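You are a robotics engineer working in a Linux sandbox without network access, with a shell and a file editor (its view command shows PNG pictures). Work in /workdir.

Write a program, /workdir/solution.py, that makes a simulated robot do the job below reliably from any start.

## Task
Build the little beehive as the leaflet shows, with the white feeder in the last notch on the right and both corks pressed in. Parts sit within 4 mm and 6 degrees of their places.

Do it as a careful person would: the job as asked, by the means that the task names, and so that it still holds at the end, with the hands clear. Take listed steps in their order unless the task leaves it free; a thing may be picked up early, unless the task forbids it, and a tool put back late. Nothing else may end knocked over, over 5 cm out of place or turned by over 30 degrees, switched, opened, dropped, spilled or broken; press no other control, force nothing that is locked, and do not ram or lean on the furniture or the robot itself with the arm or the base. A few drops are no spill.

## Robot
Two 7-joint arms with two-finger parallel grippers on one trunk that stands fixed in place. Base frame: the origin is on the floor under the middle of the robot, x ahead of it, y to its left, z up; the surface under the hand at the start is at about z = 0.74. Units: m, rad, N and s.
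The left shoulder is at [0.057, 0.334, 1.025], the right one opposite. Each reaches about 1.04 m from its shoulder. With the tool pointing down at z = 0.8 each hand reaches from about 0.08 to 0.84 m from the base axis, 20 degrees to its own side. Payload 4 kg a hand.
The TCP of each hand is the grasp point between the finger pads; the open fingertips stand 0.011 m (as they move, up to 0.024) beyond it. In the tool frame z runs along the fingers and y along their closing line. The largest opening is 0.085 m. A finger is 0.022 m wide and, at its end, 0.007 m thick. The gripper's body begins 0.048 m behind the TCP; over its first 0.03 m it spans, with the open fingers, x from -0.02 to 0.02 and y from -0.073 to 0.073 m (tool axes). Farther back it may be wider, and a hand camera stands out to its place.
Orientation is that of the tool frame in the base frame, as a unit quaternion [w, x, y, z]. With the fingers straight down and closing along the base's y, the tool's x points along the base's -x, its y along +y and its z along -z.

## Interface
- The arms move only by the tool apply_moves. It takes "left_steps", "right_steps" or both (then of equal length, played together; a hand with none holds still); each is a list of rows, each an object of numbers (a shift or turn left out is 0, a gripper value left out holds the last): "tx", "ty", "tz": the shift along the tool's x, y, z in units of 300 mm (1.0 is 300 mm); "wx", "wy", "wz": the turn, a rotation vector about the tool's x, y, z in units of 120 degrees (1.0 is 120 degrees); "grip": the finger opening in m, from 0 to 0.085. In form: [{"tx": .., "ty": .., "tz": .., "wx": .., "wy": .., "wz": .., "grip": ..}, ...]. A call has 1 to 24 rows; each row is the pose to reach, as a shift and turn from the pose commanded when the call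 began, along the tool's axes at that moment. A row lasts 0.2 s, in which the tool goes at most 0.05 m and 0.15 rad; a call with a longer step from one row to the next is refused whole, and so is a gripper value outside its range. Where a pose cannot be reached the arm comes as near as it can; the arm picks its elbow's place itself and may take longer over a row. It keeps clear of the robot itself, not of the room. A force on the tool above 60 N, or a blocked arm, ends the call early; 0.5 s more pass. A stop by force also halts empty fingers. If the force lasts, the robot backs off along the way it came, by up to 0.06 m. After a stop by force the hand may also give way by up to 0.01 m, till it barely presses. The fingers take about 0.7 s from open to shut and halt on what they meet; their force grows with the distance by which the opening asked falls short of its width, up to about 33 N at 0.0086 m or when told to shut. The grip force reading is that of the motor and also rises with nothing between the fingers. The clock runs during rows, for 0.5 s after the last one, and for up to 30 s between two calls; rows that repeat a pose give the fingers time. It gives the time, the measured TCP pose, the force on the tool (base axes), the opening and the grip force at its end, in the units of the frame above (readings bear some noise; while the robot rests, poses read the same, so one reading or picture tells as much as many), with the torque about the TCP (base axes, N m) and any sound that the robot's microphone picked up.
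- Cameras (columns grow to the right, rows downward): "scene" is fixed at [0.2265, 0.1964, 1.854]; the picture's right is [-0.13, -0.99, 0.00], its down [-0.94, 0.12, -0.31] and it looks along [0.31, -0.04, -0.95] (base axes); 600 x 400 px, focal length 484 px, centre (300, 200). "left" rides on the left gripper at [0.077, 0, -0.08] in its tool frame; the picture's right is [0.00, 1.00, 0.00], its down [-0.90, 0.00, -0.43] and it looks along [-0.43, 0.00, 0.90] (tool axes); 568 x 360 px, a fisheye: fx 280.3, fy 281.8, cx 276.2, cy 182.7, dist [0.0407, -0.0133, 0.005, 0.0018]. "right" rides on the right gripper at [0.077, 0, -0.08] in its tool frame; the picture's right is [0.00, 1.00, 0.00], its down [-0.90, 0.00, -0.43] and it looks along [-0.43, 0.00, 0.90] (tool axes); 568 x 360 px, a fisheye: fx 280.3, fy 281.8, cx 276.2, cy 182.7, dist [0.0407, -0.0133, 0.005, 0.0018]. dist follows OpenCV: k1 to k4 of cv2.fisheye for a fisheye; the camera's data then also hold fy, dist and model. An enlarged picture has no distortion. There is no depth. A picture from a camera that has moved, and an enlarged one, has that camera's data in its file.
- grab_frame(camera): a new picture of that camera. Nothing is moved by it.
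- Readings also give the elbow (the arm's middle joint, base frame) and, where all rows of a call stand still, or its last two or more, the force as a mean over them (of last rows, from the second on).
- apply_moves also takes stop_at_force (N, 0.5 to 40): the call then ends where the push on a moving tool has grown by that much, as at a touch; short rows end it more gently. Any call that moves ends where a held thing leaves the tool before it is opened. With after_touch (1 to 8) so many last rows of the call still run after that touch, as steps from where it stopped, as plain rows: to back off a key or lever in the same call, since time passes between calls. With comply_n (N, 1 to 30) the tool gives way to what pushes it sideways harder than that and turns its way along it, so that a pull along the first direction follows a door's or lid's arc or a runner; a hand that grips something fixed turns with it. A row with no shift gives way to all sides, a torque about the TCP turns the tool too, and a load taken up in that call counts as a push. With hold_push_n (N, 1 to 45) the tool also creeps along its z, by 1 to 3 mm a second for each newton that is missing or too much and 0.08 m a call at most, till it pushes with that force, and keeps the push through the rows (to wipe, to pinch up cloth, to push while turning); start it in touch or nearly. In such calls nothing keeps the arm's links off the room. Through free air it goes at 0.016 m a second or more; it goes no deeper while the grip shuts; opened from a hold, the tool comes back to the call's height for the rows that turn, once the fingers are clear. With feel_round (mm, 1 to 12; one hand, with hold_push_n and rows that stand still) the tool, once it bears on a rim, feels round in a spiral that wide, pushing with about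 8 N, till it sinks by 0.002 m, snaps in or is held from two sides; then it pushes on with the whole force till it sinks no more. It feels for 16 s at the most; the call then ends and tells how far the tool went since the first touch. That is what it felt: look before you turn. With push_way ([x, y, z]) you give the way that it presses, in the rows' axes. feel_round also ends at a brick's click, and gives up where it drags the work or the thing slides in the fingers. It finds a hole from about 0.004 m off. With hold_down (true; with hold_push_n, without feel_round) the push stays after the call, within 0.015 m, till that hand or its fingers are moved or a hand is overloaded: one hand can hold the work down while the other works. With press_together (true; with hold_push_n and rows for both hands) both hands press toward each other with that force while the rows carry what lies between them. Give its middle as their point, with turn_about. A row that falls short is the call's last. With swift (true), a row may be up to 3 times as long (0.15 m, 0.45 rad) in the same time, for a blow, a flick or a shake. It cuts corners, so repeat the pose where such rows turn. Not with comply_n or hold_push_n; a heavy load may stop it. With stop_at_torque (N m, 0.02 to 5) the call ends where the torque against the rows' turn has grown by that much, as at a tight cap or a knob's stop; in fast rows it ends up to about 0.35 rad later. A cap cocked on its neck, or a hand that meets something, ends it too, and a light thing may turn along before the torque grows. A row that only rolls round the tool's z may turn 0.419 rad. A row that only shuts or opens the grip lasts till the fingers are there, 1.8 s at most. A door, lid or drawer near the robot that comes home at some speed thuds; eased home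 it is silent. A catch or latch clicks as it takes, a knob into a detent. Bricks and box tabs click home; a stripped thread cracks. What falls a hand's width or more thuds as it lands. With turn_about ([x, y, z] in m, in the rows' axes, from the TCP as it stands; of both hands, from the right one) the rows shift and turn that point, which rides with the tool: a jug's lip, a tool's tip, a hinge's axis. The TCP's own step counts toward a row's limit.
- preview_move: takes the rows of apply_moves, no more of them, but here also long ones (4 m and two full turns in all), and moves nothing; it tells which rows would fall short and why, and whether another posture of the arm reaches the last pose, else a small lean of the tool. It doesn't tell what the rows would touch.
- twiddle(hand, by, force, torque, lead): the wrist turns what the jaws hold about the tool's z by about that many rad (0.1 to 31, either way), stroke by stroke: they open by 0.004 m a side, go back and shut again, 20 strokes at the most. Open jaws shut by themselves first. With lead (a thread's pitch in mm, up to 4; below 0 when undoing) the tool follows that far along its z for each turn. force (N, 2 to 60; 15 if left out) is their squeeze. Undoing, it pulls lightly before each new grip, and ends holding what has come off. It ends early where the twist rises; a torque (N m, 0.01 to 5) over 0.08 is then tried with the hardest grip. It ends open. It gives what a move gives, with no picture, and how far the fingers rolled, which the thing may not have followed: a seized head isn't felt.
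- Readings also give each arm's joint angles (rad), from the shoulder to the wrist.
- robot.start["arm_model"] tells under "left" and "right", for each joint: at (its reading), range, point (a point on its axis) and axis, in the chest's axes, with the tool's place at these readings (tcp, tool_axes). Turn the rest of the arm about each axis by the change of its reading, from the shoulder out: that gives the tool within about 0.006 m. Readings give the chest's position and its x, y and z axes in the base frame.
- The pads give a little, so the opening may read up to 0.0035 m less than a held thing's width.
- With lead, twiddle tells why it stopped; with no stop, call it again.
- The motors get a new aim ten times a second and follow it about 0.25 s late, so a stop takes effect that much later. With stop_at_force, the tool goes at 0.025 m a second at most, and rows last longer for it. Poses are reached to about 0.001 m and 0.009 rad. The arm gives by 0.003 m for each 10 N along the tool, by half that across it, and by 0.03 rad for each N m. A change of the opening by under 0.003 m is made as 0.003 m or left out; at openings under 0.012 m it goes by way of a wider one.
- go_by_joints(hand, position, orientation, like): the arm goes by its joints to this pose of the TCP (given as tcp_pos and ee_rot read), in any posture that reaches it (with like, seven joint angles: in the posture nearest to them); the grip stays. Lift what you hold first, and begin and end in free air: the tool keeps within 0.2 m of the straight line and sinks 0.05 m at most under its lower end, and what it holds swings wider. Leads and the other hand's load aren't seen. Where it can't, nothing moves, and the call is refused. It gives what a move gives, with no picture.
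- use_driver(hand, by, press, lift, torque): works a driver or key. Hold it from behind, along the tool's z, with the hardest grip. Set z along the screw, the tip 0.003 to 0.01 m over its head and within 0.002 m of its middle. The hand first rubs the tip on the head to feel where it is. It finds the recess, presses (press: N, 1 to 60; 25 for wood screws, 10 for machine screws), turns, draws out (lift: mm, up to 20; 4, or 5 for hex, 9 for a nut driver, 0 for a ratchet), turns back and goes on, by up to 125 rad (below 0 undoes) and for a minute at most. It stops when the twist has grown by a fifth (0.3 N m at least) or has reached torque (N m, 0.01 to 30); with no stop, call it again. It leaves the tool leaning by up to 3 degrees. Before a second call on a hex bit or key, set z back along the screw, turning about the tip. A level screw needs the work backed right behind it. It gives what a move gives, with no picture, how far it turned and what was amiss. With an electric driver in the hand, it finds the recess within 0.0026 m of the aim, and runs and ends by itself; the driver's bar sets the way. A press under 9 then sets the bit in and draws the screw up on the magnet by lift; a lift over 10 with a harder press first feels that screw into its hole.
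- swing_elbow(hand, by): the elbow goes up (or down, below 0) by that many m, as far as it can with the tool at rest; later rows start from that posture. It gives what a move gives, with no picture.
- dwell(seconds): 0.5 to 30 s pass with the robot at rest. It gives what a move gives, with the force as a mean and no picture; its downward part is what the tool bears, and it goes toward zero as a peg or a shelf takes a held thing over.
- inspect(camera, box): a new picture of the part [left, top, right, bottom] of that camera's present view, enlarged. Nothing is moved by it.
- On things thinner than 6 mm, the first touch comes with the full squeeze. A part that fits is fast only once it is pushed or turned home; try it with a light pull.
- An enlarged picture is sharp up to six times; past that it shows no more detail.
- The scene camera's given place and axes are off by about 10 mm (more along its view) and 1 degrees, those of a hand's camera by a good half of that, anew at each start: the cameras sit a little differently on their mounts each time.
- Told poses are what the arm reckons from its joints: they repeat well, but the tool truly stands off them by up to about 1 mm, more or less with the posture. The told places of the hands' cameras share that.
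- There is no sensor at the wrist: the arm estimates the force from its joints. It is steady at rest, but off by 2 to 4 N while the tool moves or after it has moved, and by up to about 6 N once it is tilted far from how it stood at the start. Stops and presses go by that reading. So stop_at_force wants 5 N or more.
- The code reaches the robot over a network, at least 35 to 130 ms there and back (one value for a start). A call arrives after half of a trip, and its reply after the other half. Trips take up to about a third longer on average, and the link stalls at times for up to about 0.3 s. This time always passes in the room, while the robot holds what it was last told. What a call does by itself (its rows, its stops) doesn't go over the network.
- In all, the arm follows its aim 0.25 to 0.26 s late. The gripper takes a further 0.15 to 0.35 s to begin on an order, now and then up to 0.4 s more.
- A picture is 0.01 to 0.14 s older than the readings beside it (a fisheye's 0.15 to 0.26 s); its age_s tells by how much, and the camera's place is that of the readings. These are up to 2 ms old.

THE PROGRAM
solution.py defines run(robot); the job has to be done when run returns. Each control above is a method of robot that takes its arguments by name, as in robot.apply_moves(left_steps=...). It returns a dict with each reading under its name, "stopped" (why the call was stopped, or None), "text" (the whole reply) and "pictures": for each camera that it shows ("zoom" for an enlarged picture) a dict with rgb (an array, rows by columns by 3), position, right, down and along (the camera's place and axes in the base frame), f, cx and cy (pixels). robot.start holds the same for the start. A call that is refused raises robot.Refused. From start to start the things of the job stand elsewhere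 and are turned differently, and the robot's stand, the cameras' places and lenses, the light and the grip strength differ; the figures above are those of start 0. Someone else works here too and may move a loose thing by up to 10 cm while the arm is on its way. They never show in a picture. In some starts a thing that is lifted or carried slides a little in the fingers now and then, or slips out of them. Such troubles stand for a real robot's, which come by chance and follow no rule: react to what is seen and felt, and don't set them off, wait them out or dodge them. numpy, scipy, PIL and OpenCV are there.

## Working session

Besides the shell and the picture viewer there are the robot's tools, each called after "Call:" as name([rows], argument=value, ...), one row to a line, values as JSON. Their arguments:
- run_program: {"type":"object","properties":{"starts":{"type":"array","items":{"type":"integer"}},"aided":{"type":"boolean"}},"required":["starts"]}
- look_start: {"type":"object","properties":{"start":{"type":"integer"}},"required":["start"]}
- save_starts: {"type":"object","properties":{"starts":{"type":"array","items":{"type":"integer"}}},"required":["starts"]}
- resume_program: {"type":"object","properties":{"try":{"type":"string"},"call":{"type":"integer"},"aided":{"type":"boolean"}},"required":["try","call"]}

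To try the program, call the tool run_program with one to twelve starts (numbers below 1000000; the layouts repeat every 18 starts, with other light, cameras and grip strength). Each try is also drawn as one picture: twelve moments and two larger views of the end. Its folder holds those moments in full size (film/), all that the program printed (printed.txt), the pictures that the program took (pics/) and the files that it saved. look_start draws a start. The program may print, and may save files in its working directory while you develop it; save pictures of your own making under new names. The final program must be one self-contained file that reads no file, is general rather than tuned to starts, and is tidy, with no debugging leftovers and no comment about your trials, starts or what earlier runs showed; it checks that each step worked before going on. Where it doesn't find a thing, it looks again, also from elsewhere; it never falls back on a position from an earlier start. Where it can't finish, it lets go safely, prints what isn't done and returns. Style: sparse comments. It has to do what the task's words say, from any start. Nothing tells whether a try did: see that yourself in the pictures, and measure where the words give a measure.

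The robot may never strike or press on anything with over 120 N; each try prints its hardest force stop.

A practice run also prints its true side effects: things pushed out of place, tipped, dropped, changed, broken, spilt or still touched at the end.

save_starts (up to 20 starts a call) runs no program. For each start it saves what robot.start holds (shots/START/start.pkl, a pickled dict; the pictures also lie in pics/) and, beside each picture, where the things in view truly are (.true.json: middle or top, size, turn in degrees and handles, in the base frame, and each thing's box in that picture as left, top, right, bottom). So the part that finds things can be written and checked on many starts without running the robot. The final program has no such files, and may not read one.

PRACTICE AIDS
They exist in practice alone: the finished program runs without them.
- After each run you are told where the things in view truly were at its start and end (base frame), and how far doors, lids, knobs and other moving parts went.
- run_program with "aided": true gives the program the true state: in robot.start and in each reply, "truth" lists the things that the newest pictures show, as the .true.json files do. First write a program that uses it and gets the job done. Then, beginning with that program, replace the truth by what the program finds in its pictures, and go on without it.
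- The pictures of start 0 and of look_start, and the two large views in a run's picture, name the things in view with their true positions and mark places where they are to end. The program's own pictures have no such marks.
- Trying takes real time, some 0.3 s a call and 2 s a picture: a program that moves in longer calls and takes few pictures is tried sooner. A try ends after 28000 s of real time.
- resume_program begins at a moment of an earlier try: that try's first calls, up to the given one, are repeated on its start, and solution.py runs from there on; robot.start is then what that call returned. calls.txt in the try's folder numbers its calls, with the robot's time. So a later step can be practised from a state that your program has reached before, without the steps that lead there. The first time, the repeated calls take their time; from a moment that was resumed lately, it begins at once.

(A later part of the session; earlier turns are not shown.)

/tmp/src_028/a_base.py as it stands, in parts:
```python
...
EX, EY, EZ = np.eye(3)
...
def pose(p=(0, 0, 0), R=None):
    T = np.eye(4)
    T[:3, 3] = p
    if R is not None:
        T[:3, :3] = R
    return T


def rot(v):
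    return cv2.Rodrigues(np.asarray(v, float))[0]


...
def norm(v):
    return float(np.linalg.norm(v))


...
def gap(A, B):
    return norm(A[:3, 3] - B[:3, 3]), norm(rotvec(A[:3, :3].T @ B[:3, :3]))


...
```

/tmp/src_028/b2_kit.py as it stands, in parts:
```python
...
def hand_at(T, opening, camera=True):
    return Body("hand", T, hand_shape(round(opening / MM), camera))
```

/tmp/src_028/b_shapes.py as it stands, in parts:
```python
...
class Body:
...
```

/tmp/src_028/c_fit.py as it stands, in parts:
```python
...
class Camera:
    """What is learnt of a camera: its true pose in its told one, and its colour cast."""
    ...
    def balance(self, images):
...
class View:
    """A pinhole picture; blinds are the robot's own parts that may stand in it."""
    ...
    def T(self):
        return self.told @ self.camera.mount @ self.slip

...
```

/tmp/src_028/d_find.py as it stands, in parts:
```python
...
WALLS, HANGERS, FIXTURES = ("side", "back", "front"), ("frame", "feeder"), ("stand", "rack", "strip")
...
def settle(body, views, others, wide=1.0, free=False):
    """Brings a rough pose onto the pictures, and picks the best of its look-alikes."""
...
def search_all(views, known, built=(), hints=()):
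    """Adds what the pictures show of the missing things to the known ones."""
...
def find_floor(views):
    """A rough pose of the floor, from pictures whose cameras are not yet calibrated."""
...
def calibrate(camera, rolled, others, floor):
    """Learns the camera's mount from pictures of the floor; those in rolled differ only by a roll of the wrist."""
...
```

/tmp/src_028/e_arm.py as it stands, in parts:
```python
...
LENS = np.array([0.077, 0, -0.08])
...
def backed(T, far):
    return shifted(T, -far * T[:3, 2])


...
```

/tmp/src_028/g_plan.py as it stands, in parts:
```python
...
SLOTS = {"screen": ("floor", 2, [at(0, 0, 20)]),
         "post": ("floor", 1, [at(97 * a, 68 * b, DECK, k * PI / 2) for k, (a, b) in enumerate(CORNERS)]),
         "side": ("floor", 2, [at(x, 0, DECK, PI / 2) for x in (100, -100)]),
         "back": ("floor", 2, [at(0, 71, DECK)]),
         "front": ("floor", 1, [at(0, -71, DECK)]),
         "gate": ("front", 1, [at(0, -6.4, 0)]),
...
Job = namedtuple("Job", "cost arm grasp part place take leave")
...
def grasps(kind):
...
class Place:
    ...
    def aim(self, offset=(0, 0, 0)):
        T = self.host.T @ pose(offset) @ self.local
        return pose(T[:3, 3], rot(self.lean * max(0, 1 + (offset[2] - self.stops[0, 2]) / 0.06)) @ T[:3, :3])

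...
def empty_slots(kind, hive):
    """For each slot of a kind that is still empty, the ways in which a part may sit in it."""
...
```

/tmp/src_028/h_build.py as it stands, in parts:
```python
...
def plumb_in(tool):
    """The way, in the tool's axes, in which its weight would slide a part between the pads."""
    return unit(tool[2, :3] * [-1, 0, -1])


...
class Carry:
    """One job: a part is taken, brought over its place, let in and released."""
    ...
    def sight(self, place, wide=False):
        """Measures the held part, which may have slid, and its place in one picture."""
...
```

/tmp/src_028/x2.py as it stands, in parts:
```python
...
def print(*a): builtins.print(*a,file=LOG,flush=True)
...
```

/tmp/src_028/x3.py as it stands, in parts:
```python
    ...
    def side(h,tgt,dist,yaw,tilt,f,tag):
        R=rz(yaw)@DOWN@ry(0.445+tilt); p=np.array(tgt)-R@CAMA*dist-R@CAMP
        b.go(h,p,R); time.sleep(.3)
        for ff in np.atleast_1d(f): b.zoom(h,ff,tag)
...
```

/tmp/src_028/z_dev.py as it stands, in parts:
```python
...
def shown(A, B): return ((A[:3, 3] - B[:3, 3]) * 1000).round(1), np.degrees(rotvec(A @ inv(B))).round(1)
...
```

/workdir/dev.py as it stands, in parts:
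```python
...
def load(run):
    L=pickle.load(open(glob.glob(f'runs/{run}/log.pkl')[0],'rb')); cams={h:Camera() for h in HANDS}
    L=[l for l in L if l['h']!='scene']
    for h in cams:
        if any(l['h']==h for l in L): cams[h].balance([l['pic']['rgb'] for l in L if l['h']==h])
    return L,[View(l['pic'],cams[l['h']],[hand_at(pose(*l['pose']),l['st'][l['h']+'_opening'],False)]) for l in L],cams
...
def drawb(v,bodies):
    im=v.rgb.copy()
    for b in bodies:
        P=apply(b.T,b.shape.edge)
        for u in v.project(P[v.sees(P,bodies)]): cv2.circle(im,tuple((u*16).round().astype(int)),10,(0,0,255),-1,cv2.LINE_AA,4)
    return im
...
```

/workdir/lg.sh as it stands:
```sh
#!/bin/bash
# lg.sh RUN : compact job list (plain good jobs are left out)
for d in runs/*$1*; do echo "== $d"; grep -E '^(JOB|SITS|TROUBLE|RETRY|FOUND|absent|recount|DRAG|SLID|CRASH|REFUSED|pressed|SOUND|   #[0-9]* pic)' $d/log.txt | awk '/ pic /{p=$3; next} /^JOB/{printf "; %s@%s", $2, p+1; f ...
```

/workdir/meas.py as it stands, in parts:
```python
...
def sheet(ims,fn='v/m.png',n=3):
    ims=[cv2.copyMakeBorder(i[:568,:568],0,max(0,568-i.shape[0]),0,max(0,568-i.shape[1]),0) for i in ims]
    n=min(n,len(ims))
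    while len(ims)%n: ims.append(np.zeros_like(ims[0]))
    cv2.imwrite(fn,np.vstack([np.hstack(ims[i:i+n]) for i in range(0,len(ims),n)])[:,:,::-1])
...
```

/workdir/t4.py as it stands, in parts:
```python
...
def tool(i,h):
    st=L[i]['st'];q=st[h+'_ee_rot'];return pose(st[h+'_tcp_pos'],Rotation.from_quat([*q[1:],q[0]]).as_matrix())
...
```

```bash
cd /workdir && cat t73.py; cat runs/028_start281/pics/498_zoom.json; sed -n 1,150p src/c_fit.py; grep -n "^def \|^class " src/a_base.py src/b_shapes.py src/c_fit.py
```

```text
from dev import *
import resource
r=Run(sys.argv[1]); V=[r.view(i) for i in range(22)]
import dev
t=time.time()
def note(*a): print(round(time.time()-t),resource.getrusage(0).ru_maxrss//1024,*a)
dev.note=note
note('start'); K=[]; search_all(V,K); survey_ground(V,K); note('end')
{"position": [0.4702, 0.3351, 1.0051], "right": [-0.9984, -0.0515, -0.0225], "down": [-0.0561, 0.9017, 0.4286], "along": [-0.0018, 0.4291, -0.9032], "f": 380.5, "cx": 284.2, "cy": 297.3, "age_s": 0.228}# ---------------------------------------------------------------- pictures

FINE = np.float32(64)
TABLE_HUE = np.array([0.35, 0.10])
HUES = ((TOP, 0.35, 0.10), (TOP, 0.29, 0.07), (WOOD, 0.2, 0.23), (WOOD, 0.11, 0.16), (GREEN, -0.17, 0.28),
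        (YELLOW, 0.2, 0.62), (YELLOW, 0.05, 0.5), (RED, 0.62, 0.05), (WHITE, 0, 0), (OTHER, -0.3, -0.03))


def hue_of(rgb):
    logs = np.log(rgb + 6.0)
    return logs[..., :2] - logs[..., 1:]


def hue_table():
    hues = np.array(HUES)
    grid = np.stack(np.meshgrid(*[np.arange(256) / 100 - 0.8] * 2, indexing="ij"), -1)
    return hues[np.linalg.norm(grid[..., None, :] - hues[:, 1:], axis=-1).argmin(-1), 0].astype(np.uint8)


HUE_TABLE = hue_table()


def pick(image, uv, how=cv2.INTER_LINEAR):
    return cv2.remap(image, np.asarray(uv, np.float32), None, how, borderMode=cv2.BORDER_REPLICATE)


class Camera:
    """What is learnt of a camera: its true pose in its told one, and its colour cast."""

    def __init__(self):
        self.mount, self.cast = np.eye(4), np.zeros(2)

    def balance(self, images):
        pixels = np.vstack([cv2.blur(image, (5, 5))[::5, ::5].reshape(-1, 3) for image in images])
        hues, centre = hue_of(pixels[pixels.max(1) > 60].astype(float)), TABLE_HUE + [0.03, 0]
        for radius in (0.16, 0.13, 0.1, 0.08, 0.06):
            near = np.linalg.norm(hues - centre, axis=1) < radius
            if near.any():
                centre = np.median(hues[near], axis=0)
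        self.cast = centre - TABLE_HUE


class View:
    """A pinhole picture; blinds are the robot's own parts that may stand in it."""

    def __init__(self, picture, camera, blinds=()):
        self.rgb = picture["rgb"]
        self.f, self.centre = picture["f"], np.array([picture["cx"], picture["cy"]]) - 0.5
        u, _, vt = np.linalg.svd(np.array([picture["right"], picture["down"], picture["along"]]).T)
        self.told = pose(picture["position"], u @ vt)
        self.camera, self.blinds, self.slip = camera, list(blinds), np.eye(4)
        self.size = np.array(self.rgb.shape[1::-1])

    @property
    def T(self):
        return self.told @ self.camera.mount @ self.slip

    @cached_property
    def smooth(self):
        return cv2.GaussianBlur(self.rgb * FINE, (0, 0), 0.7).astype(np.int16)

    def colour(self, uv):
        return pick(self.smooth, uv, cv2.INTER_CUBIC) / FINE

    @cached_property
    def labels(self):
        soft = cv2.GaussianBlur(self.smooth / FINE, (0, 0), 0.9)
        index = np.clip((hue_of(soft) - self.camera.cast + 0.805) * 100, 0, 255).astype(np.uint8)
        labels = HUE_TABLE[index[..., 0], index[..., 1]]
        labels[soft.max(2) < 22] = OTHER
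        labels[(soft[..., 1] > 243) & (soft[..., 2] > 215)] = WOOD | WHITE
        return labels

    @cached_property
    def grain(self):
        """Edge strength and direction as a double-angle vector, sharp and blurred, in bytes."""
        gx, gy = (cv2.Sobel(self.smooth / FINE, cv2.CV_32F, *d, scale=0.125) for d in ((1, 0), (0, 1)))
        field = np.dstack([(gx * gx - gy * gy).sum(2), 2 * (gx * gy).sum(2)])
        field /= np.linalg.norm(field, axis=2, keepdims=True) + 90
        return [(127 * f + 127.5).astype(np.uint8) for f in (field, cv2.GaussianBlur(field, (0, 0), 2.5))]

    def project(self, points):
        c = apply(inv(self.T), points)
        return c[..., :2] / np.maximum(c[..., 2:], 1e-3) * self.f + self.centre

    def within(self, uv, border=3):
        return ((uv > border) & (uv < self.size - 1 - border)).all(-1)

    def scale(self, point):
        return self.f / max(0.05, apply(inv(self.T), point)[2])

    def sees(self, points, bodies):
        eye = self.T[:3, 3]
        seen = self.within(self.project(points))
        if not seen.any():
            return seen
        middle = points.mean(0)
        spread = np.linalg.norm(points - middle, axis=1).max()
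        for grow, group in ((-2e-5, bodies), (0.002, self.blinds)):
            for body in group:
                if seen.any() and segment_distance(body.middle, eye, middle) < body.shape.radius + spread:
                    back = inv(body.T)
                    seen[seen] = ~body.shape.hides(apply(back, eye), apply(back, points[seen]), grow)
        return seen

    def cover(self, body):
        mask = np.zeros(self.rgb.shape[:2], np.uint8)
        corners = apply(body.T, body.shape.corners)
        ahead = (apply(inv(self.T), corners)[..., 2] > 0.01).all(1)
        for box in self.project(corners[ahead]):
            cv2.fillConvexPoly(mask, cv2.convexHull(box.round().astype(np.int32)), 255)
        return cv2.dilate(mask, np.ones((5, 5), np.uint8))

    def unexplained(self, bodies):
        """The labels, with 0 where the bodies or the robot account for them."""
        taken = np.zeros_like(self.labels)
        for body in bodies:
            taken |= self.cover(body) & np.uint8(np.bitwise_or.reduce(body.shape.tint) | OTHER)
        for blind in self.blinds:
            taken |= self.cover(blind)
        return self.labels * (self.labels & taken == 0)

    def tinted(self, points, tints):
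        return pick(self.labels, self.project(points), cv2.INTER_NEAREST) & tints > 0

    def edges_of(self, body, others):
        """The body's edge points that this picture should show clear of other edges."""
        points, ways = apply(body.T, body.shape.edge), body.shape.way @ body.T[:3, :3].T
        grazed = np.abs((unit(self.T[:3, 3] - points) @ body.T[:3, :3] * body.shape.bulge).sum(1)) < 0.113
        if norm(self.T[:3, 3] - body.middle) > 0.25:
            grazed &= ~body.shape.faint
        rows = np.flatnonzero(grazed)[self.sees(points[grazed], [body, *others])]
        if len(rows) < 3:
            return rows[:0]
        points, ways = points[rows], ways[rows]
        uv = self.project(points)
        tangent = self.project(points + MM * ways) - uv
        length = np.linalg.norm(tangent, axis=1)
        tangent = unit(tangent)
        i, j = cKDTree(uv).query_pairs(max(4.0, 2.5 * np.median(length)), output_type="ndarray").T
        d = uv[j] - uv[i]
        close = np.abs(d[:, 0] * tangent[i, 1] - d[:, 1] * tangent[i, 0]) < 3
        close &= np.abs((tangent[i] * tangent[j]).sum(1)) > 0.9
        close &= np.linalg.norm(np.cross(points[j] - points[i], ways[i]), axis=1) > 1.4 * MM
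        depth = np.linalg.norm(points - self.T[:3, 3], axis=1)
        i, j = i[close], j[close]
        blurred = length * depth / self.f < 0.2 * MM
        blurred[np.where(depth[i] - points[i, 2] > depth[j] - points[j, 2], i, j)] = True
        return rows[~blurred]

src/a_base.py:25:def pose(p=(0, 0, 0), R=None):
src/a_base.py:33:def rot(v):
src/a_base.py:37:def rotvec(R):
src/a_base.py:41:def at(x=0.0, y=0.0, z=0.0, yaw=0.0):
src/a_base.py:46:def turn(v):
src/a_base.py:50:def apply(T, points):
src/a_base.py:54:def shifted(T, d):
src/a_base.py:58:def nudged(T, step, pivot):
src/a_base.py:63:def norm(v):
src/a_base.py:67:def unit(v):
src/a_base.py:71:def gap(A, B):
src/a_base.py:75:def apart(A, B, far, angle):
src/a_base.py:79:def yaw_of(T):
src/a_base.py:83:def levelled(T):
src/a_base.py:87:def along_line(a, b):
src/a_base.py:94:def thin(rows, count):
src/a_base.py:98:def segment_distance(p, a, b):
src/b_shapes.py:7:def block(colour, x, y, z, holes=()):
src/b_shapes.py:26:def around(c, r):
src/b_shapes.py:30:class Shape:
src/b_shapes.py:121:class Group(Shape):
src/b_shapes.py:143:class Body:
src/b_shapes.py:160:def joined(bodies):
src/b_shapes.py:164:def carry(bodies, T):
src/c_fit.py:9:def hue_of(rgb):
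src/c_fit.py:14:def hue_table():
src/c_fit.py:23:def pick(image, uv, how=cv2.INTER_LINEAR):
src/c_fit.py:27:class Camera:
src/c_fit.py:43:class View:
src/c_fit.py:208:def best_views(body, views, others, count):
src/c_fit.py:222:def evidence(body, views, others):
src/c_fit.py:241:def quality(body, views, others=()):
src/c_fit.py:246:def polish(body, views, others, spread, axes=np.eye(3), pivot=None, rounds=5, first=200):
src/c_fit.py:273:class Belief:
src/c_fit.py:287:def fit(beliefs, views, others=(), reaches=(3, 2, 1.2, 0.8, 0.8), loose=None):
src/c_fit.py:332:class Wireframe:
src/c_fit.py:407:class ColourSpace:
```

```bash
cd /workdir && cat > fin.py <<'E'
from dev import *
class Fin:
    """left-arm views of a run of the final build"""
    def __init__(s,name,n=9):
        s.dir=sorted(glob.glob(f'runs/*{name}'))[-1]; s.cam=Camera()
        s.ids=sorted(int(os.path.basename(f).split('_')[0]) for f in glob.glob(s.dir+'/pics/*_zoom.png'))
        c=f'v/cam_{name}.pkl'
        if os.path.exists(c): s.cam.mount,s.cam.cast,K=pickle.load(open(c,'rb')); s.things=[Body(k,T) for k,T in K]; return
        own=[s.view(i) for i in s.ids[:n]]; rolled=[s.view(i) for i in s.ids[n:n+4]]
        s.cam.balance([v.rgb for v in own]); calibrate(s.cam,rolled,own,find_floor(own))
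        s.things=[]; search_all(own+rolled,s.things)
        pickle.dump((s.cam.mount,s.cam.cast,[(b.kind,b.T) for b in s.things]),open(c,'wb'))
    def view(s,i,opening=0.085,dir=None):
        f=f'{dir or s.dir}/pics/{i:03d}_zoom.'; p=json.load(open(f+'json')); p['rgb']=cv2.imread(f+'png')[:,:,::-1].copy()
        v=View(p,s.cam); a=np.radians(25.3)
        M=pose(LENS,np.array([[0,1,0],[-np.cos(a),0,-np.sin(a)],[-np.sin(a),0,np.cos(a)]]).T)
        v.tool=v.told@inv(M); v.blinds=[hand_at(v.tool,opening,False)]; return v
E
cat > t80.py <<'E'
from fin import *
r=Fin('028_start281'); T=r.things
get=lambda k:[b for b in T if b.kind==k]
rack,back,front=get('rack')[0],get('back')[0],get('front')[0]
def rel(b): D=inv(rack.T)@b.T; return (D[:3,3]*1000).round(1), np.degrees(D[:2,2]).round(1)
print('survey',rel(back),rel(front))
for ids,ks in(([395,397,399],'rack back front side strip'),([414],'rack back front side strip'),([498],'rack back front strip'),([501],'rack back front strip'),([498,501],'rack back front strip')):
    B=[b for b in T if b.kind in ks.split()]
    V=[r.view(i,0.036 if i==501 else .085) for i in ids]
    for b in B: settle(b,V,[x for x in B if x is not b],0.6)
    print(ids,'rack',rack.T[:3,3]*1000,round(rack.quality,2),'back',rel(back),round(back.quality,2),'front',rel(front),round(front.quality,2))
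    for v in V[-1:]: D=inv(rack.T)@v.tool; print('   tool',(D[:3,3]*1000).round(1),np.degrees(D[:2,2]).round(1),np.degrees(D[0,1]).round(1))
E
timeout 400 python3 t80.py 2>&1 | grep -v "^search"
```

```text
calibrated 4 6 [   -1.3     4.6     3.9    12.2     2.9     4.    540.1    74.9 -1709.7    -0.2     0.      0.6    -0.8    -0.5     0.1] 1.13
survey (array([  0. , -74.7,   6.4]), array([-0. , -0.3])) (array([-0.2, 75. ,  6.6]), array([0.1, 0. ]))
[395, 397, 399] rack [398.71 408.51 740.66] 0.75 back (array([ -0.1, -73.9,   6.5]), array([ 0. , -5.6])) 0.81 front (array([ 0.2, 75.5,  6.3]), array([ 0.1, -0.4])) 0.78
   tool [-127.4   57.3  358.3] [ -4.3 -19. ] -55.8
[414] rack [399.09 409.02 740.38] 0.8 back (array([ -0.2, -74.3,   6.7]), array([ 0. , -5.4])) 0.83 front (array([-0.1, 76.4,  6.3]), array([ 0.1, -0.8])) 0.86
   tool [ -3.9 -23.7 185.3] [ 0.4 -0.4] 0.1
[498] rack [398.5  409.18 740.15] 0.81 back (array([ -0.1, -74. ,   6.4]), array([ 0.1, -5.7])) 0.89 front (array([-0.3, 77.2,  6.8]), array([ 0.1, -1.6])) 0.68
   tool [ -0.2 -69.9 185. ] [-0.  -1.2] 0.0
[501] rack [398.49 409.28 740.29] 0.8 back (array([ -0.1, -73.8,   6.4]), array([ 0.1, -5.9])) 0.92 front (array([-0.4, 77.2,  6.8]), array([ 0.1, -1.7])) 0.0
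   tool [  1.1 -86.5 134.8] [0.2 5.7] -0.3
[498, 501] rack [398.57 409.23 740.28] 0.81 back (array([ -0. , -73.8,   6.1]), array([ 0.1, -6. ])) 0.92 front (array([-0.3, 77.2,  7. ]), array([ 0.1, -1.9])) 0.69
   tool [  1.2 -86.7 134.7] [0.2 5.8] -0.3
```

```bash
cd /workdir && cat lg2.sh; for k in post side back front frame feeder roof gate cork screen; do echo -n "$k: "; for f in runs/02[4-7]_*/log.txt; do n=$(grep -c "^RETRY $k" $f); [ $n -gt 0 ] && echo -n "$(echo $f | sed 's/.*start//;s/.log.txt//'):$n "; done; echo; done; grep -h "^TROUBLE" runs/02[4-7]_*/log.txt | sort | uniq -c | sort -rn
```

```text
#!/bin/bash
./lg.sh $1 | python3 -c "
import sys,re
for l in sys.stdin:
    l=re.sub(r'\|FOUND[^[]*\[\]','',l.rstrip()); l=re.sub(r' sits\([01]\.\d,q0\.[456]\d*\)','',l); l=re.sub(r'REFUSED \[[^]]*\]','REF',l).replace('pressed(True,True)','P')
    print(';'.join(p for p in l.split(';') if not re.fullmatch(r' [a-z]+@\d+(>\w+)?',p)),end=' ' if l.startswith('==') else '\n')"
post: 271:1 
side: 245:2 260:1 
back: 
front: 
frame: 
feeder: 
roof: 224:2 227:1 
gate: 230:5 250:2 261:2 264:16 269:2 271:6 
cork: 217:1 242:2 249:2 257:2 
screen: 
     21 TROUBLE a part slipped out
      4 TROUBLE the post is not where it was
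      4 TROUBLE the fingers did not close on the cork
      3 TROUBLE the cork is not where it was
      2 TROUBLE the screen is not where it was
      2 TROUBLE the feeder is not where it was
      1 TROUBLE the roof slipped out
      1 TROUBLE the roof is not where it was
      1 TROUBLE the gate is not where it was
      1 TROUBLE the gate is not seen in its place
      1 TROUBLE the gate does not go in
      1 TROUBLE the floor is not where it was
```

```bash
cd /workdir && for f in runs/02[4-7]_*/log.txt; do grep -E "^(RETRY|SLID) (side|back|front)" $f | sed "s|^|$(echo $f | sed 's/.*start//;s/.log.txt//') |"; done | head -70
```

```text
216 SLID front [ 0.5 -0.2 15.6] [ 0.1 -0.1 -0.1]
227 SLID side [-0.7 -0.8  5.6] [-0.  -0.  -0.1]
227 SLID back [ 0.9 -0.3  3.2] [ 0.  -0.1 -0.1]
227 SLID back [-1.  -0.3 -3.4] [-0.  -0.2 -0. ]
228 SLID front [ 0.4 -0.4  6.7] [-0.  -0.1  0. ]
241 SLID side [ 1.   0.1 29.9] [0.  0.8 0.1]
241 SLID front [ 0.1 -0.7  3.9] [ 0.1 -0.  -0. ]
245 SLID side [-0.1  1.   9.7] [-0.   0.1  0.1]
245 RETRY side 0.07884872188222247
245 SLID side [ 0.6 -0.4  0. ] [-0.  0.  0.]
245 RETRY side 0.04812435076273158
245 SLID side [10.   0.  -5.1] [  0.  -36.1   0. ]
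248 SLID side [ 0.1 -0.6  3.4] [ 0.  -0.  -0.1]
256 SLID back [-1.8 -0.4  3.9] [-0.  0.  0.]
260 SLID side [-1.7 -0.8  6.2] [ 0.   0.  -0.1]
260 RETRY side 0.00016418071021528924
260 SLID side [ 0.2 -0.2 -1.4] [ 0.   0.8 -0. ]
260 SLID back [-0.8 -1.   4.4] [-0.   0.  -0.1]
267 SLID back [0.2 0.7 3.8] [-0.  -0.1 -0.1]
267 SLID back [-0.2 -0.3 -3.3] [ 0.  -0.1  0. ]
268 SLID front [0.5 0.8 3.2] [-0.1 -0.3 -0. ]
268 SLID front [ 0.  -0.7 -3. ] [0.1 0.1 0. ]
270 SLID side [-2.   1.6  8.4] [-0.   0.   0.1]
271 SLID side [-0.1  0.1  6.7] [-0.1  0.1  0. ]
272 SLID back [-0.2 -0.4 24.1] [-0. -1.  0.]
275 SLID front [-0.4 -0.1  5.9] [ 0.  -0.1  0.1]
```

```bash
cd /workdir && cat > t81.py <<'E'
from fin import *
import dev
r=Fin('028_start281'); T=r.things
get=lambda k:[b for b in T if b.kind==k]
floor=get('floor')[0]
hive=[floor]+[Body(k,floor.T@P) for k in('screen','post') for P in SLOTS[k][2]]
rack=[b for b in T if b.kind in('rack',*WALLS,'strip')]
v=r.view(228,0.036); side=min(get('side'),key=lambda b:norm(b.middle-v.tool[:3,3]))
for i,o in((224,.085),(228,.036)):
    v=r.view(i,o); settle(side,[v],[b for b in rack if b is not side],0.5); D=inv(side.T)@v.tool; print(i,side.quality,D[:3,3]*1000,np.degrees(D[:3,2]))
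g=min(grasps('side'),key=lambda g:sum(gap(backed(g.T,0.04),D))); print(g.T)
class A: pass
arm=A(); bench=A(); bench.hive=hive; bench.things=hive+[side]+get('roof'); bench.recounted=False
bench.without=lambda *b:[x for x in bench.things if x not in b]
c=Carry(bench,Job(0,arm,g,side,None,0,0)); c.taken=c.held=inv(g.T); side.quality=.7; c.plumb=plumb_in(v.tool)
ims=[]
for i in map(int,sys.argv[1:]):
    v=r.view(i,0.012); arm.pose,arm.opening=v.tool,0.011; bench.look=lambda a:v
    place=min((p for s in empty_slots('side',hive) for p in s),key=lambda p:sum(gap(p.aim(),v.tool@inv(g.T))))
    if i in(248,266,285): c.bumped=True
    print(i); c.sight(place,wide=i==237)
    im=drawb(v,bench.things); cv2.putText(im,str(i),(5,25),0,0.8,(255,255,0),2); ims.append(im)
sheet(ims[-6:])
E
timeout 400 python3 t81.py 237 239 242 244 246 248 250 252 2>&1 | grep -v "^search"; sed -n 200,235p runs/028_start281/calls.txt | tr '\n' ';'
```

```text
224 0.935021707340325 [ -0.25   0.8  179.46] [ -0.4   -0.19 -57.29]
228 0.9254656511969623 [  0.73   0.44 129.37] [ -0.43  -0.27 -57.29]
[[ 1.   -0.    0.    0.  ]
 [-0.   -1.    0.    0.  ]
 [ 0.   -0.   -1.    0.09]
 [ 0.    0.    0.    1.  ]]
237
   host 0.77 [ 0.1  0.3 -0. ] [ 0.1  0.1 -0.1]
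   held 0.8 [ 0.1  0.2 -0.3] [-0.  0.  0.] off [ -0.9   0.8 150.4] [-0.1 -0.2 -0. ]
239
   host 0.78 [ 0. -0.  0.] [ 0.  -0.   0.1]
   held 0.83 [ 0.  -0.   0.1] [ 0. -0.  0.] off [ -3.3   0.5 130. ] [0.2 2.4 0. ]
242
   host 0.77 [ 0.2  0.  -0.3] [ 0. -0. -0.]
   held 0.85 [-0. -0. -0.] [-0. -0.  0.] off [ -3.2   0.4 125. ] [0.3 2.4 0. ]
244
   host 0.79 [-0.   0.2  0.1] [0. 0. 0.]
   held 0.8 [ 0.  -0.  -0.1] [ 0.  0. -0.] off [ -3.2   0.2 117. ] [ 0.2  2.7 -0. ]
246
SLID side [ 8.  -0.3  5.6] [ -0.  -14.2  -0. ]
   host 0.78 [-0.5 -0.1  0.2] [ 0.  0. -0.]
   held 0.83 [-13.9   2.   -1.9] [ 2.  14.  -0.1] off [-16.    1.8  87.7] [ 2.1 16.6  0. ]
248
SLID side [ 0.1 -0.  -0.1] [-0.  -0.3  0. ]
   host 0.78 [ 0.4 -0.2  0.1] [-0.1  0.   0. ]
   held 0.82 [-0.3  0.1  0.2] [ 0.   0.3 -0. ] off [-16.4   2.2 148.6] [ 2.3 16.7 -0. ]
250
   host 0.78 [-0.3 -0.1 -0.3] [-0.  -0.1 -0. ]
   held 0.8 [-0.1 -0.   0.2] [0. 0. 0.] off [  5.   -0.7 148.2] [-0.3 -2.6  0. ]
252
   host 0.78 [-0.1  0.2 -0.3] [-0.  0. -0.]
   held 0.81 [-0.  0.  0.] [ 0. -0. -0.] off [  5.   -0.4 127.3] [-0.3 -2.6  0. ]
200 405.9 s apply_moves;201 406.4 s inspect;202 408.6 s apply_moves;203 409.2 s inspect;204 410.5 s apply_moves;205 410.9 s inspect;206 413.3 s apply_moves;207 413.8 s inspect;208 415.9 s apply_moves;209 416.2 s inspect;210 419.8 s apply_moves;211 420.2 s inspect;212 421.7 s apply_moves;213 422.1 s inspect;214 424.2 s apply_moves;215 424.6 s inspect;216 426.0 s apply_moves;217 426.4 s inspect;218 427.3 s apply_moves;219 427.7 s inspect;220 428.6 s apply_moves;221 429.1 s inspect;222 430.0 s apply_moves;223 430.4 s inspect;224 432.8 s apply_moves;225 433.2 s inspect;226 434.7 s apply_moves;227 436.9 s apply_moves;228 437.5 s inspect;229 439.6 s apply_moves;230 440.0 s inspect;231 441.3 s apply_moves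;232 441.8 s inspect;233 444.3 s apply_moves;234 444.7 s inspect;235 446.8 s apply_moves;
```

View /workdir/v/m.png

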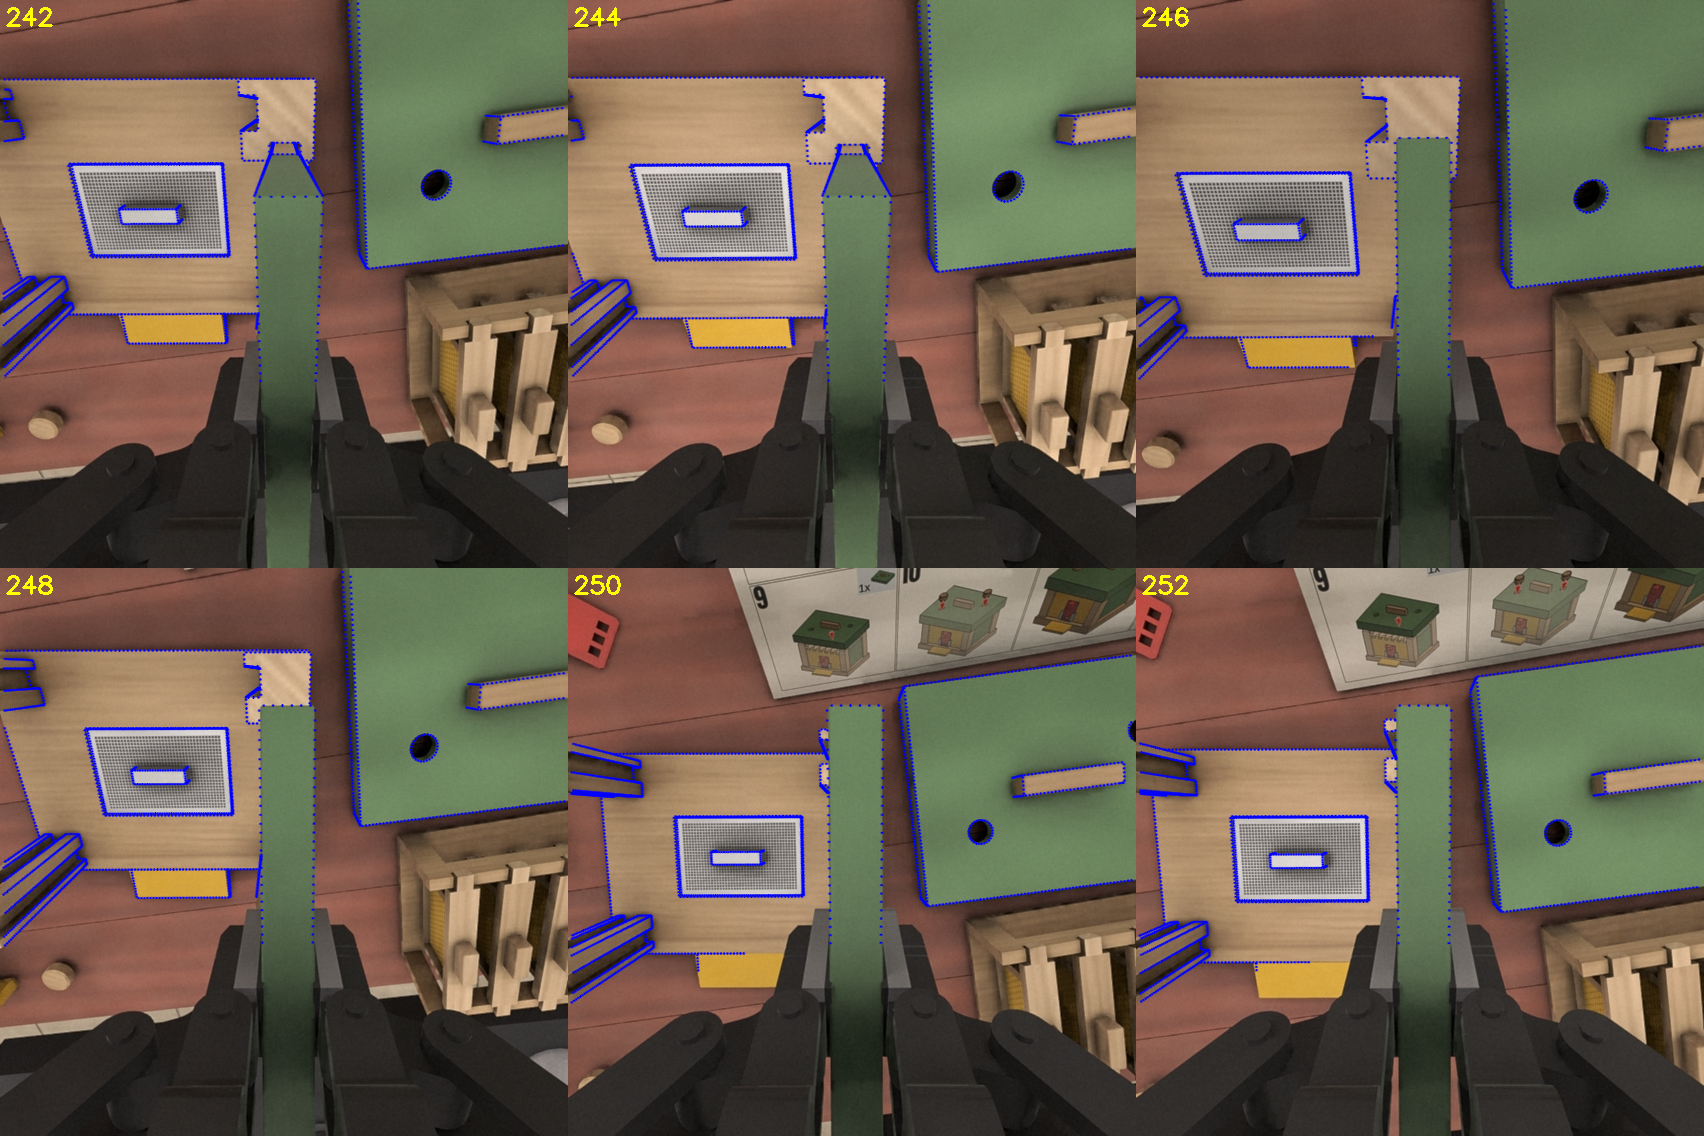

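```bash
cd /workdir && sed -n 150,332p src/c_fit.py
```

```text
    def faces_of(self, body, others):
        points = apply(body.T, body.shape.face)
        facing = (unit(self.T[:3, 3] - points) * (body.shape.normal @ body.T[:3, :3].T)).sum(1)
        rows = thin(np.flatnonzero(facing > 0.35), 120)
        return rows[self.sees(points[rows], [body, *others])] if len(rows) else rows

    def find_edges(self, points, ways, reach):
        """For each edge point: the picture's normal, and the offset and strength of the likeliest edge along it."""
        uv = self.project(points)
        tangent = self.project(points + MM * ways) - uv
        length = np.linalg.norm(tangent, axis=1, keepdims=True)
        normal = unit(tangent)[:, ::-1] * [-1, 1]
        tangent = unit(tangent) * np.clip(length, 0.7, 3)
        steps = np.arange(-np.ceil(reach) - 2, np.ceil(reach) + 2.5)
        grid = uv[:, None] + steps[:, None] * normal[:, None]
        profile = sum(self.colour(grid + k * tangent[:, None]) for k in (-0.8, 0, 0.8)) / 3
        slope = np.linalg.norm(profile[:, 2:] - profile[:, :-2], axis=2) / 2
        before, here, after = slope[:, :-2], slope[:, 1:-1], slope[:, 2:]
        merit = ((here >= before) & (here > after) & (here > 3)) * np.sqrt(np.minimum(here, 30))
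        merit = merit * np.exp(-(steps[2:-2] / reach) ** 2)
        best = np.arange(len(uv)), merit.argmax(1)
        bend = np.minimum(before[best] - 2 * here[best] + after[best], -1e-6)
        offset = steps[2:-2][best[1]] + np.clip((before[best] - after[best]) / (2 * bend), -0.5, 0.5)
        return normal, offset, here[best] * (merit[best] > 0)

    @cached_property
    def lines(self):
        found = [cv2.createLineSegmentDetector().detect(np.ascontiguousarray(self.rgb[..., c]))[0] for c in (0, 1)]
        ends = np.concatenate([[[[0, 0, 20, 0]]], *(f for f in found if f is not None)]).reshape(-1, 2, 2)
        return ends[np.linalg.norm(ends[:, 1] - ends[:, 0], axis=1) > 12]

    def stray_lines(self, bodies, tints):
        """Sight lines to the ends of the straight edges that border on these colours and belong to none of the bodies."""
        drawn = [np.zeros((1, 4))]
        for body in bodies:
            points = apply(body.T, body.shape.edge)
            rows = self.sees(points, bodies)
            uv, ahead = self.project(points[rows]), self.project(points[rows] + MM * body.shape.way[rows] @ body.T[:3, :3].T)
            drawn += [np.c_[uv, 12 * s * unit(ahead - uv)] for s in (1, -1)]
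        a, b = self.lines[:, 0], self.lines[:, 1]
        along, way = np.linspace(a, b, 9)[1:-1], unit(b - a)
        sides = [along + s * way[:, ::-1] * [-1, 1] for s in (3, -3)]
        stray = (cKDTree(np.vstack(drawn)).query(np.dstack([along, 0 * along + 12 * way]))[0] < 3).mean(0) < 0.6
        stray &= np.linalg.norm((self.colour(sides[0]) - self.colour(sides[1])).mean(0), axis=1) > 18
        stray &= np.any([(pick(self.labels, uv, cv2.INTER_NEAREST) & tints > 0).mean(0) > 0.5 for uv in sides], axis=0)
        ends = self.lines[stray]
        return unit(np.dstack([(ends - self.centre) / self.f, np.ones(ends.shape[:2])]) @ self.T[:3, :3].T)

    def agreement(self, points, ways, blurred):
        uv = self.project(points)
        t = unit(self.project(points + MM * ways) - uv)
        g = pick(self.grain[blurred], uv) / np.float32(127) - 1
        return g[..., 0] * (t[..., 1] ** 2 - t[..., 0] ** 2) - g[..., 1] * 2 * t[..., 0] * t[..., 1]


# ---------------------------------------------------------------- fitting shapes to pictures

def best_views(body, views, others, count):
    points = apply(body.T, thin(body.shape.face, 30))
    shares = np.array([v.sees(points, others).mean() for v in views])
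    merit = shares * np.sqrt([v.scale(body.middle) for v in views])
    rays = unit(np.array([v.T[:3, 3] for v in views]) - body.middle)
    chosen = []
    while len(chosen) < count and (merit * (shares > 0.25)).max() > 0:
        k = (merit * (shares > 0.25)).argmax()
        chosen.append(views[k])
        merit *= np.minimum(1, np.linalg.norm(rays - rays[k], axis=1) / 0.35 + 0.3)
        merit[k] = 0
    return chosen


def evidence(body, views, others):
    """How well the pictures bear out each of the body's edge points, from 0 to 1; less where its colours are wrong."""
    edges, colours = [], []
    for view in views:
        rows = view.edges_of(body, others)
        if len(rows):
            points, ways = apply(body.T, body.shape.edge[rows]), body.shape.way[rows] @ body.T[:3, :3].T
            reach = max(2, 1.5 * MM * view.scale(body.middle))
            _, offset, strength = view.find_edges(points, ways, reach)
            aligned = np.clip(view.agreement(points[None], ways[None], False)[0] * 4, 0, 1)
            edges.append(aligned * (strength > 0) * np.exp(-(1.5 * offset / reach) ** 2))
        rows = view.faces_of(body, others)
        if len(rows):
            colours.append(view.tinted(apply(body.T, body.shape.face[None, rows]), body.shape.tint[rows])[0])
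    if not edges or not colours:
        return np.zeros(0)
    return np.concatenate(edges) * min(1, np.concatenate(colours).mean() / 0.8)


def quality(body, views, others=()):
    marks = evidence(body, views, others)
    return marks.sum() / (len(marks) + 8)


def polish(body, views, others, spread, axes=np.eye(3), pivot=None, rounds=5, first=200):
    """Random search for the pose whose edges and colours agree best; spread is its range about the given axes."""
    rng = np.random.default_rng(0)
    pivot = body.middle if pivot is None else pivot
    shape, start = body.shape, body.T
    shown = [(v, thin(v.edges_of(body, others), 90), thin(v.faces_of(body, others), 40)) for v in views]
    shown = [(v, e, f) for v, e, f in shown if len(e) and len(f)]
    if not shown:
        return
    spread = np.array(spread, float)
    elite = np.zeros((1, 6))
    for k in range(rounds):
        count = 160 if k else first
        fresh = elite[rng.integers(len(elite), size=count)] + rng.normal(size=(count, 6)) * spread * 0.5 ** k
        steps = np.vstack([elite, fresh])
        turns = Rotation.from_rotvec(steps[:, 3:] @ axes.T).as_matrix().transpose(0, 2, 1)
        shifts = (pivot + steps[:, :3] @ axes.T)[:, None]
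        score = 0
        for view, e, f in shown:
            points = (apply(start, shape.edge[e]) - pivot) @ turns + shifts
            ways = shape.way[e] @ start[:3, :3].T @ turns
            tints = view.tinted((apply(start, shape.face[f]) - pivot) @ turns + shifts, shape.tint[f])
            score = score + len(e) * (view.agreement(points, ways, k < rounds - 2).mean(1) + 0.6 * tints.mean(1))
        elite = steps[np.argsort(-score)[:8]]
    body.T = nudged(start, np.r_[axes @ elite[0, :3], axes @ elite[0, 3:]], pivot)


class Belief:
    """What is known of a body before a fit: a pose, and its doubt about a pivot along given axes."""

    def __init__(self, body, doubt, axes=np.eye(3), pivot=None, T=None):
        self.body, self.doubt, self.axes = body, np.array(doubt, float), axes
        self.T = body.T if T is None else T
        self.pivot = apply(self.T, body.shape.middle) if pivot is None else pivot

    def rows(self):
        D = self.T @ inv(self.body.T)
        weigh = np.kron(np.eye(2), self.axes.T) / self.doubt[:, None]
        return weigh, weigh @ np.r_[apply(D, self.pivot) - self.pivot, rotvec(D)]


def fit(beliefs, views, others=(), reaches=(3, 2, 1.2, 0.8, 0.8), loose=None):
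    """Draws the bodies' edges onto the pictures' edges; loose gives the doubt of pictures that may move as well."""
    loose = loose or {}
    column = {id(x): 6 * k for k, x in enumerate([*beliefs, *loose])}
    bodies = [b.body for b in beliefs]
    others = [b for b in others if b not in bodies]
    size, shown = 6 * len(column), []
    for k, reach in enumerate(reaches):
        if k in (0, len(reaches) // 2):
            shown = [(b, v, v.edges_of(b.body, [x for x in bodies if x is not b.body] + others))
                     for b in beliefs for v in views]
        H, g = np.zeros((size, size)), np.zeros(size)

        def add(keys, J, r):
            index = np.concatenate([column[id(key)] + np.arange(6) for key in keys])
            H[np.ix_(index, index)] += J.T @ J
            g[index] += J.T @ r
        for belief, view, rows in shown:
            if len(rows) < 3:
                continue
            body, C = belief.body, view.T
            points = apply(body.T, body.shape.edge[rows])
            c = apply(inv(C), points)
            pixels = max(1.8, reach * MM * view.f / np.median(c[:, 2]))
            normal, offset, strength = view.find_edges(points, body.shape.way[rows] @ body.T[:3, :3].T, pixels)
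            weight = np.minimum(strength / 15, 1) / np.sqrt(1 + (offset / (0.3 * pixels)) ** 2) / (0.8 * pixels)
            local = np.c_[normal, -(normal * c[:, :2]).sum(1) / c[:, 2]] * (weight * view.f / c[:, 2])[:, None]
            world = local @ C[:3, :3].T
            J = np.c_[world, np.cross(points - belief.pivot, world)]
            if view in loose:
                add((belief, view), np.c_[J, -local, -np.cross(c, local)], weight * offset)
            else:
                add((belief,), J, weight * offset)
        for belief in beliefs:
            add((belief,), *belief.rows())
        for view, doubt in loose.items():
            weigh = np.diag(1 / np.repeat(doubt, 3))
            add((view,), weigh, -weigh @ np.r_[view.slip[:3, 3], rotvec(view.slip)])
        step = np.linalg.solve(H, g).reshape(-1, 6)
        for belief, d in zip(beliefs, step):
            belief.body.T = nudged(belief.body.T, d, belief.pivot)
        for view, d in zip(loose, step[len(beliefs):]):
            view.slip = view.slip @ pose(d[:3], rot(d[3:]))


class Wireframe:
```

```bash
cd /workdir && sed -n '1,/^bench.without/p' t81.py > t82.py && cat >> t82.py <<'E'
rng=np.random.default_rng(0); T0=[b.T for b in hive]; dev.VERB=False; M0=r.cam.mount
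for k in range(24):
    for b,P in zip(hive,T0): b.T=P
    r.cam.mount=M0@pose(rng.normal(0,.0002,3),rot(rng.normal(0,.001,3)))
    e=rng.normal(0,1,3)*[.0005,.0005,.004]
    c=Carry(bench,Job(0,arm,g,side,None,0,0)); c.taken=c.held=pose([e[0],0,e[1]],rot(EY*e[2]))@inv(g.T); side.quality=.7; c.plumb=EZ
    v=r.view(237,0.012); arm.pose,arm.opening=v.tool,0.011; bench.look=lambda a:v
    place=min((p for s in empty_slots('side',hive) for p in s),key=lambda p:sum(gap(p.aim(),v.tool@inv(g.T))))
    c.sight(place,wide=True); print(e*1000,round(side.quality,2),*shown(c.held@g.T,np.eye(4)))
E
timeout 400 python3 t82.py 2>&1 | tail -24; cat t66.py
```

```text
[ 0.65  0.47 -2.81] 0.72 [ 0.5 -0.3  0.4] [-0.  -0.2 -0. ]
[-0.37 -0.27 -1.27] 0.77 [-0.1 -0.5  0.2] [-0.  -0.1 -0. ]
[ 0.45  0.05 -2.97] 0.73 [ 0.3 -0.2  0.1] [-0.  -0.1 -0. ]
[0.27 0.11 1.42] 0.8 [ 0.2 -0.5  0.3] [-0.   0.1 -0. ]
[0.67 0.39 1.06] 0.77 [ 0.4 -0.5  0.5] [-0.   0.1 -0. ]
[-0.6  -0.    2.63] 0.76 [-0.4 -0.2  0.6] [-0.   0.1 -0. ]
[-0.22 -0.58  6.96] 0.73 [-0.1 -0.6  0.2] [-0.   0.4 -0. ]
[-1.1   0.03  2.73] 0.8 [ 0.2 -0.3  0.3] [-0.  0. -0.]
[0.02 1.   0.75] 0.8 [ 0.  -0.1  0.9] [-0.  0. -0.]
[ 0.65 -0.38  6.76] 0.74 [ 0.4 -0.4  0.1] [-0.   0.4 -0. ]
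[ 0.08 -0.29 -5.36] 0.78 [-0.  -0.3 -0.2] [-0.  -0.3 -0. ]
[-0.64 -0.36  2.48] 0.74 [-0.4 -0.6  0.3] [-0.   0.1 -0. ]
[ 0.35 -0.38  5.68] 0.77 [ 0.2 -0.7  0.2] [-0.   0.3 -0. ]
[-0.71 -0.07 -3.08] 0.81 [-0.  -0.1  0.3] [-0.  0. -0.]
[ 0.18  0.66 -0.06] 0.8 [ 0.1 -0.6  0.4] [-0.  0. -0.]
[0.21 0.19 1.53] 0.72 [-0.1  0.   0.3] [ 0.   0.1 -0. ]
[-0.14  0.04 -3.4 ] 0.75 [ 0.1 -0.3  0.1] [-0.  -0.2 -0. ]
[-1.2   0.26 -1.19] 0.8 [ 0.2 -0.4  0.2] [-0.  -0.1 -0. ]
[0.82 0.46 4.27] 0.82 [ 0.4 -0.4  2.8] [-0.   1.8 -0. ]
[ 0.51 -0.97 -0.96] 0.77 [ 0.3 -0.3 -0.3] [-0.  -0.1 -0. ]
[-0.24  0.69  1.41] 0.76 [ 0.  -0.3  0.8] [-0.   0.1 -0. ]
[ 0.82 -0.64 -2.34] 0.79 [ 0.8 -0.4 -0.1] [-0.  -0.1 -0. ]
[ 0.4  -0.24  0.65] 0.79 [ 0.2 -0.5 -0. ] [-0.  0. -0.]
[ 0.29 -0.1   2.26] 0.81 [ 0.2 -0.4  0.4] [-0.   0.1 -0. ]
# replays the in-hand fits of recorded runs
from dev import *
import dev, re
dev.VERB=False
for name in sys.argv[1:]:
    r=Run(name); H={k[0]:k for k in r.K if k[1]=='held'}; S={k[0]:k for k in r.K if k[1]=='scene'}
    oldq={}; slid=set()
    for l in open(r.dir+'/log.txt'):
        if ' pic ' in l: pic=int(l.split()[-1])
        elif l.startswith('   held'): oldq[pic]=float(l.split()[1])
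        elif l.startswith('SLID'): slid.add(pic)
    dq=[]
    for pic in sorted(H):
        _,_,kind,held,taken,width=H[pic]
        if os.environ.get('K',kind)!=kind: continue
        v=r.view(pic); B=[Body(k,T) for k,T in S[pic][2]]
        part=min((b for b in B if b.kind==kind),key=lambda b:gap(b.T,v.tool@held)[0])
        if pic-1 not in H and pic-1 in S:
            g=min((g for g in grasps(kind) if abs(g.width-width)<1e-5),key=lambda g:(lambda d:d[0]+.1*d[1])(gap(backed(S[pic-1][2][0][1]@g.T,.04),r.meta[pic-1][3])))
            c=Carry.__new__(Carry); c.grasp=g; c.taken=c.held=inv(g.T) if pic in slid else taken; c.plumb=plumb_in(r.meta[pic-1][3]); c.bumped=False
            c.side_views=[1]*(kind=='gate'); q=0.7*(kind!='gate')
        c.arm=types.SimpleNamespace(pose=v.tool,opening=width); c.part=part; part.quality=q
        c.bench=types.SimpleNamespace(look=lambda a:v,without=lambda *x:[b for b in B if b not in x],hive=[],things=B)
        c.sight(Place(TABLE_TOP,np.eye(4),2)); q=part.quality; dq.append(q-oldq[pic])
        d=gap(c.held,held)
        if d[0]>0.0016 or d[1]>0.02 or q<oldq[pic]-0.04: print(name,pic,kind,'old',oldq[pic],'new',round(q,2),((c.held-held)[:3,3]*1000).round(1),round(np.degrees(d[1]),1),'from nominal',((apply(c.held@c.grasp.T,(fingertip(width)-.008)*EZ)-(fingertip(width)-.008)*EZ)*1000).round(1),round(np.degrees(rotvec(c.held@c.grasp.T)[1]),1)) if pic-1 not in H or pic+1 not in H or abs(dq[-1]-dq[-2])>.1 else None
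    print(name,'mean dq',np.mean(dq).round(3),len(dq))
```

```bash
cd /workdir && cat > t83.py <<'E'
import glob,re,numpy as np,collections
n=collections.Counter()
for f in sorted(glob.glob('runs/02[3-7]_*/log.txt')):
    bumped=False
    for l in open(f):
        if l.startswith('JOB'): bumped=False; job=l.strip(); k=0
        if l.startswith('RETRY'): bumped=True
        if ' pic ' in l: pic=int(l.split()[-1])
        if l.startswith('   held'): k+=1
        if l.startswith('SLID') and not bumped:
            x=np.array(re.findall(r'-?\d+\.\d*',l),float); kind=l.split()[1]; n[kind]+=1
            if abs(x[4])>1.2 and kind not in('cork',): print(f[-11:-8],pic,k,l.strip(),job[-22:])
print(n)
E
timeout 100 python3 t83.py
```

```text
t19 85 3 SLID post [-2.2  0.   1.3] [-0.2  2.  -0.1] eft 3.5 0.03 [40. 50.]
t22 57 0 SLID post [-0.7 -0.5 -2.1] [-0.5 -2.7 -0.1] eft 1.3 0.03 [18. 15.]
224 206 0 SLID roof [-5.7  0.6  0.6] [-0.2 -4.8  0. ] ight 1.2 0.016 [0. 0.]
227 204 0 SLID roof [-1.2  0.8  2.5] [ 0.  -3.9 -0. ] ight 1.2 0.016 [0. 0.]
227 211 7 SLID roof [ 6.7 -0.1  1.5] [ 0.  -3.8 -0.1] ight 1.2 0.016 [0. 0.]
247 114 0 SLID gate [-4.1  0.2  3.8] [-0.  -1.6 -0. ] ft 7.7 0.045 [15. 60.]
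264 26 1 SLID gate [3.3 0.8 0.1] [ -0.1 -12.2   0.1] 000000000003 [45. 10.]
269 130 0 SLID gate [-5.5 -0.6  7.1] [0.  3.2 0. ] t 4.9 0.0178 [20.  4.]
271 172 1 SLID gate [-0.5 -0.6  1.6] [-0.1  3.6  0.1] t 2.0 0.0178 [20. 20.]
274 54 0 SLID post [-8.   0.1 14.2] [ 0.1  2.9 -0.1] eft 6.8 0.03 [30. 30.]
275 68 0 SLID post [-1.4 -0.4  0. ] [-0.1  3.6 -0.1] eft 5.5 0.03 [15. 15.]
Counter({'post': 24, 'roof': 18, 'frame': 16, 'gate': 14, 'screen': 11, 'back': 9, 'side': 8, 'front': 7, 'cork': 4, 'feeder': 3})
```

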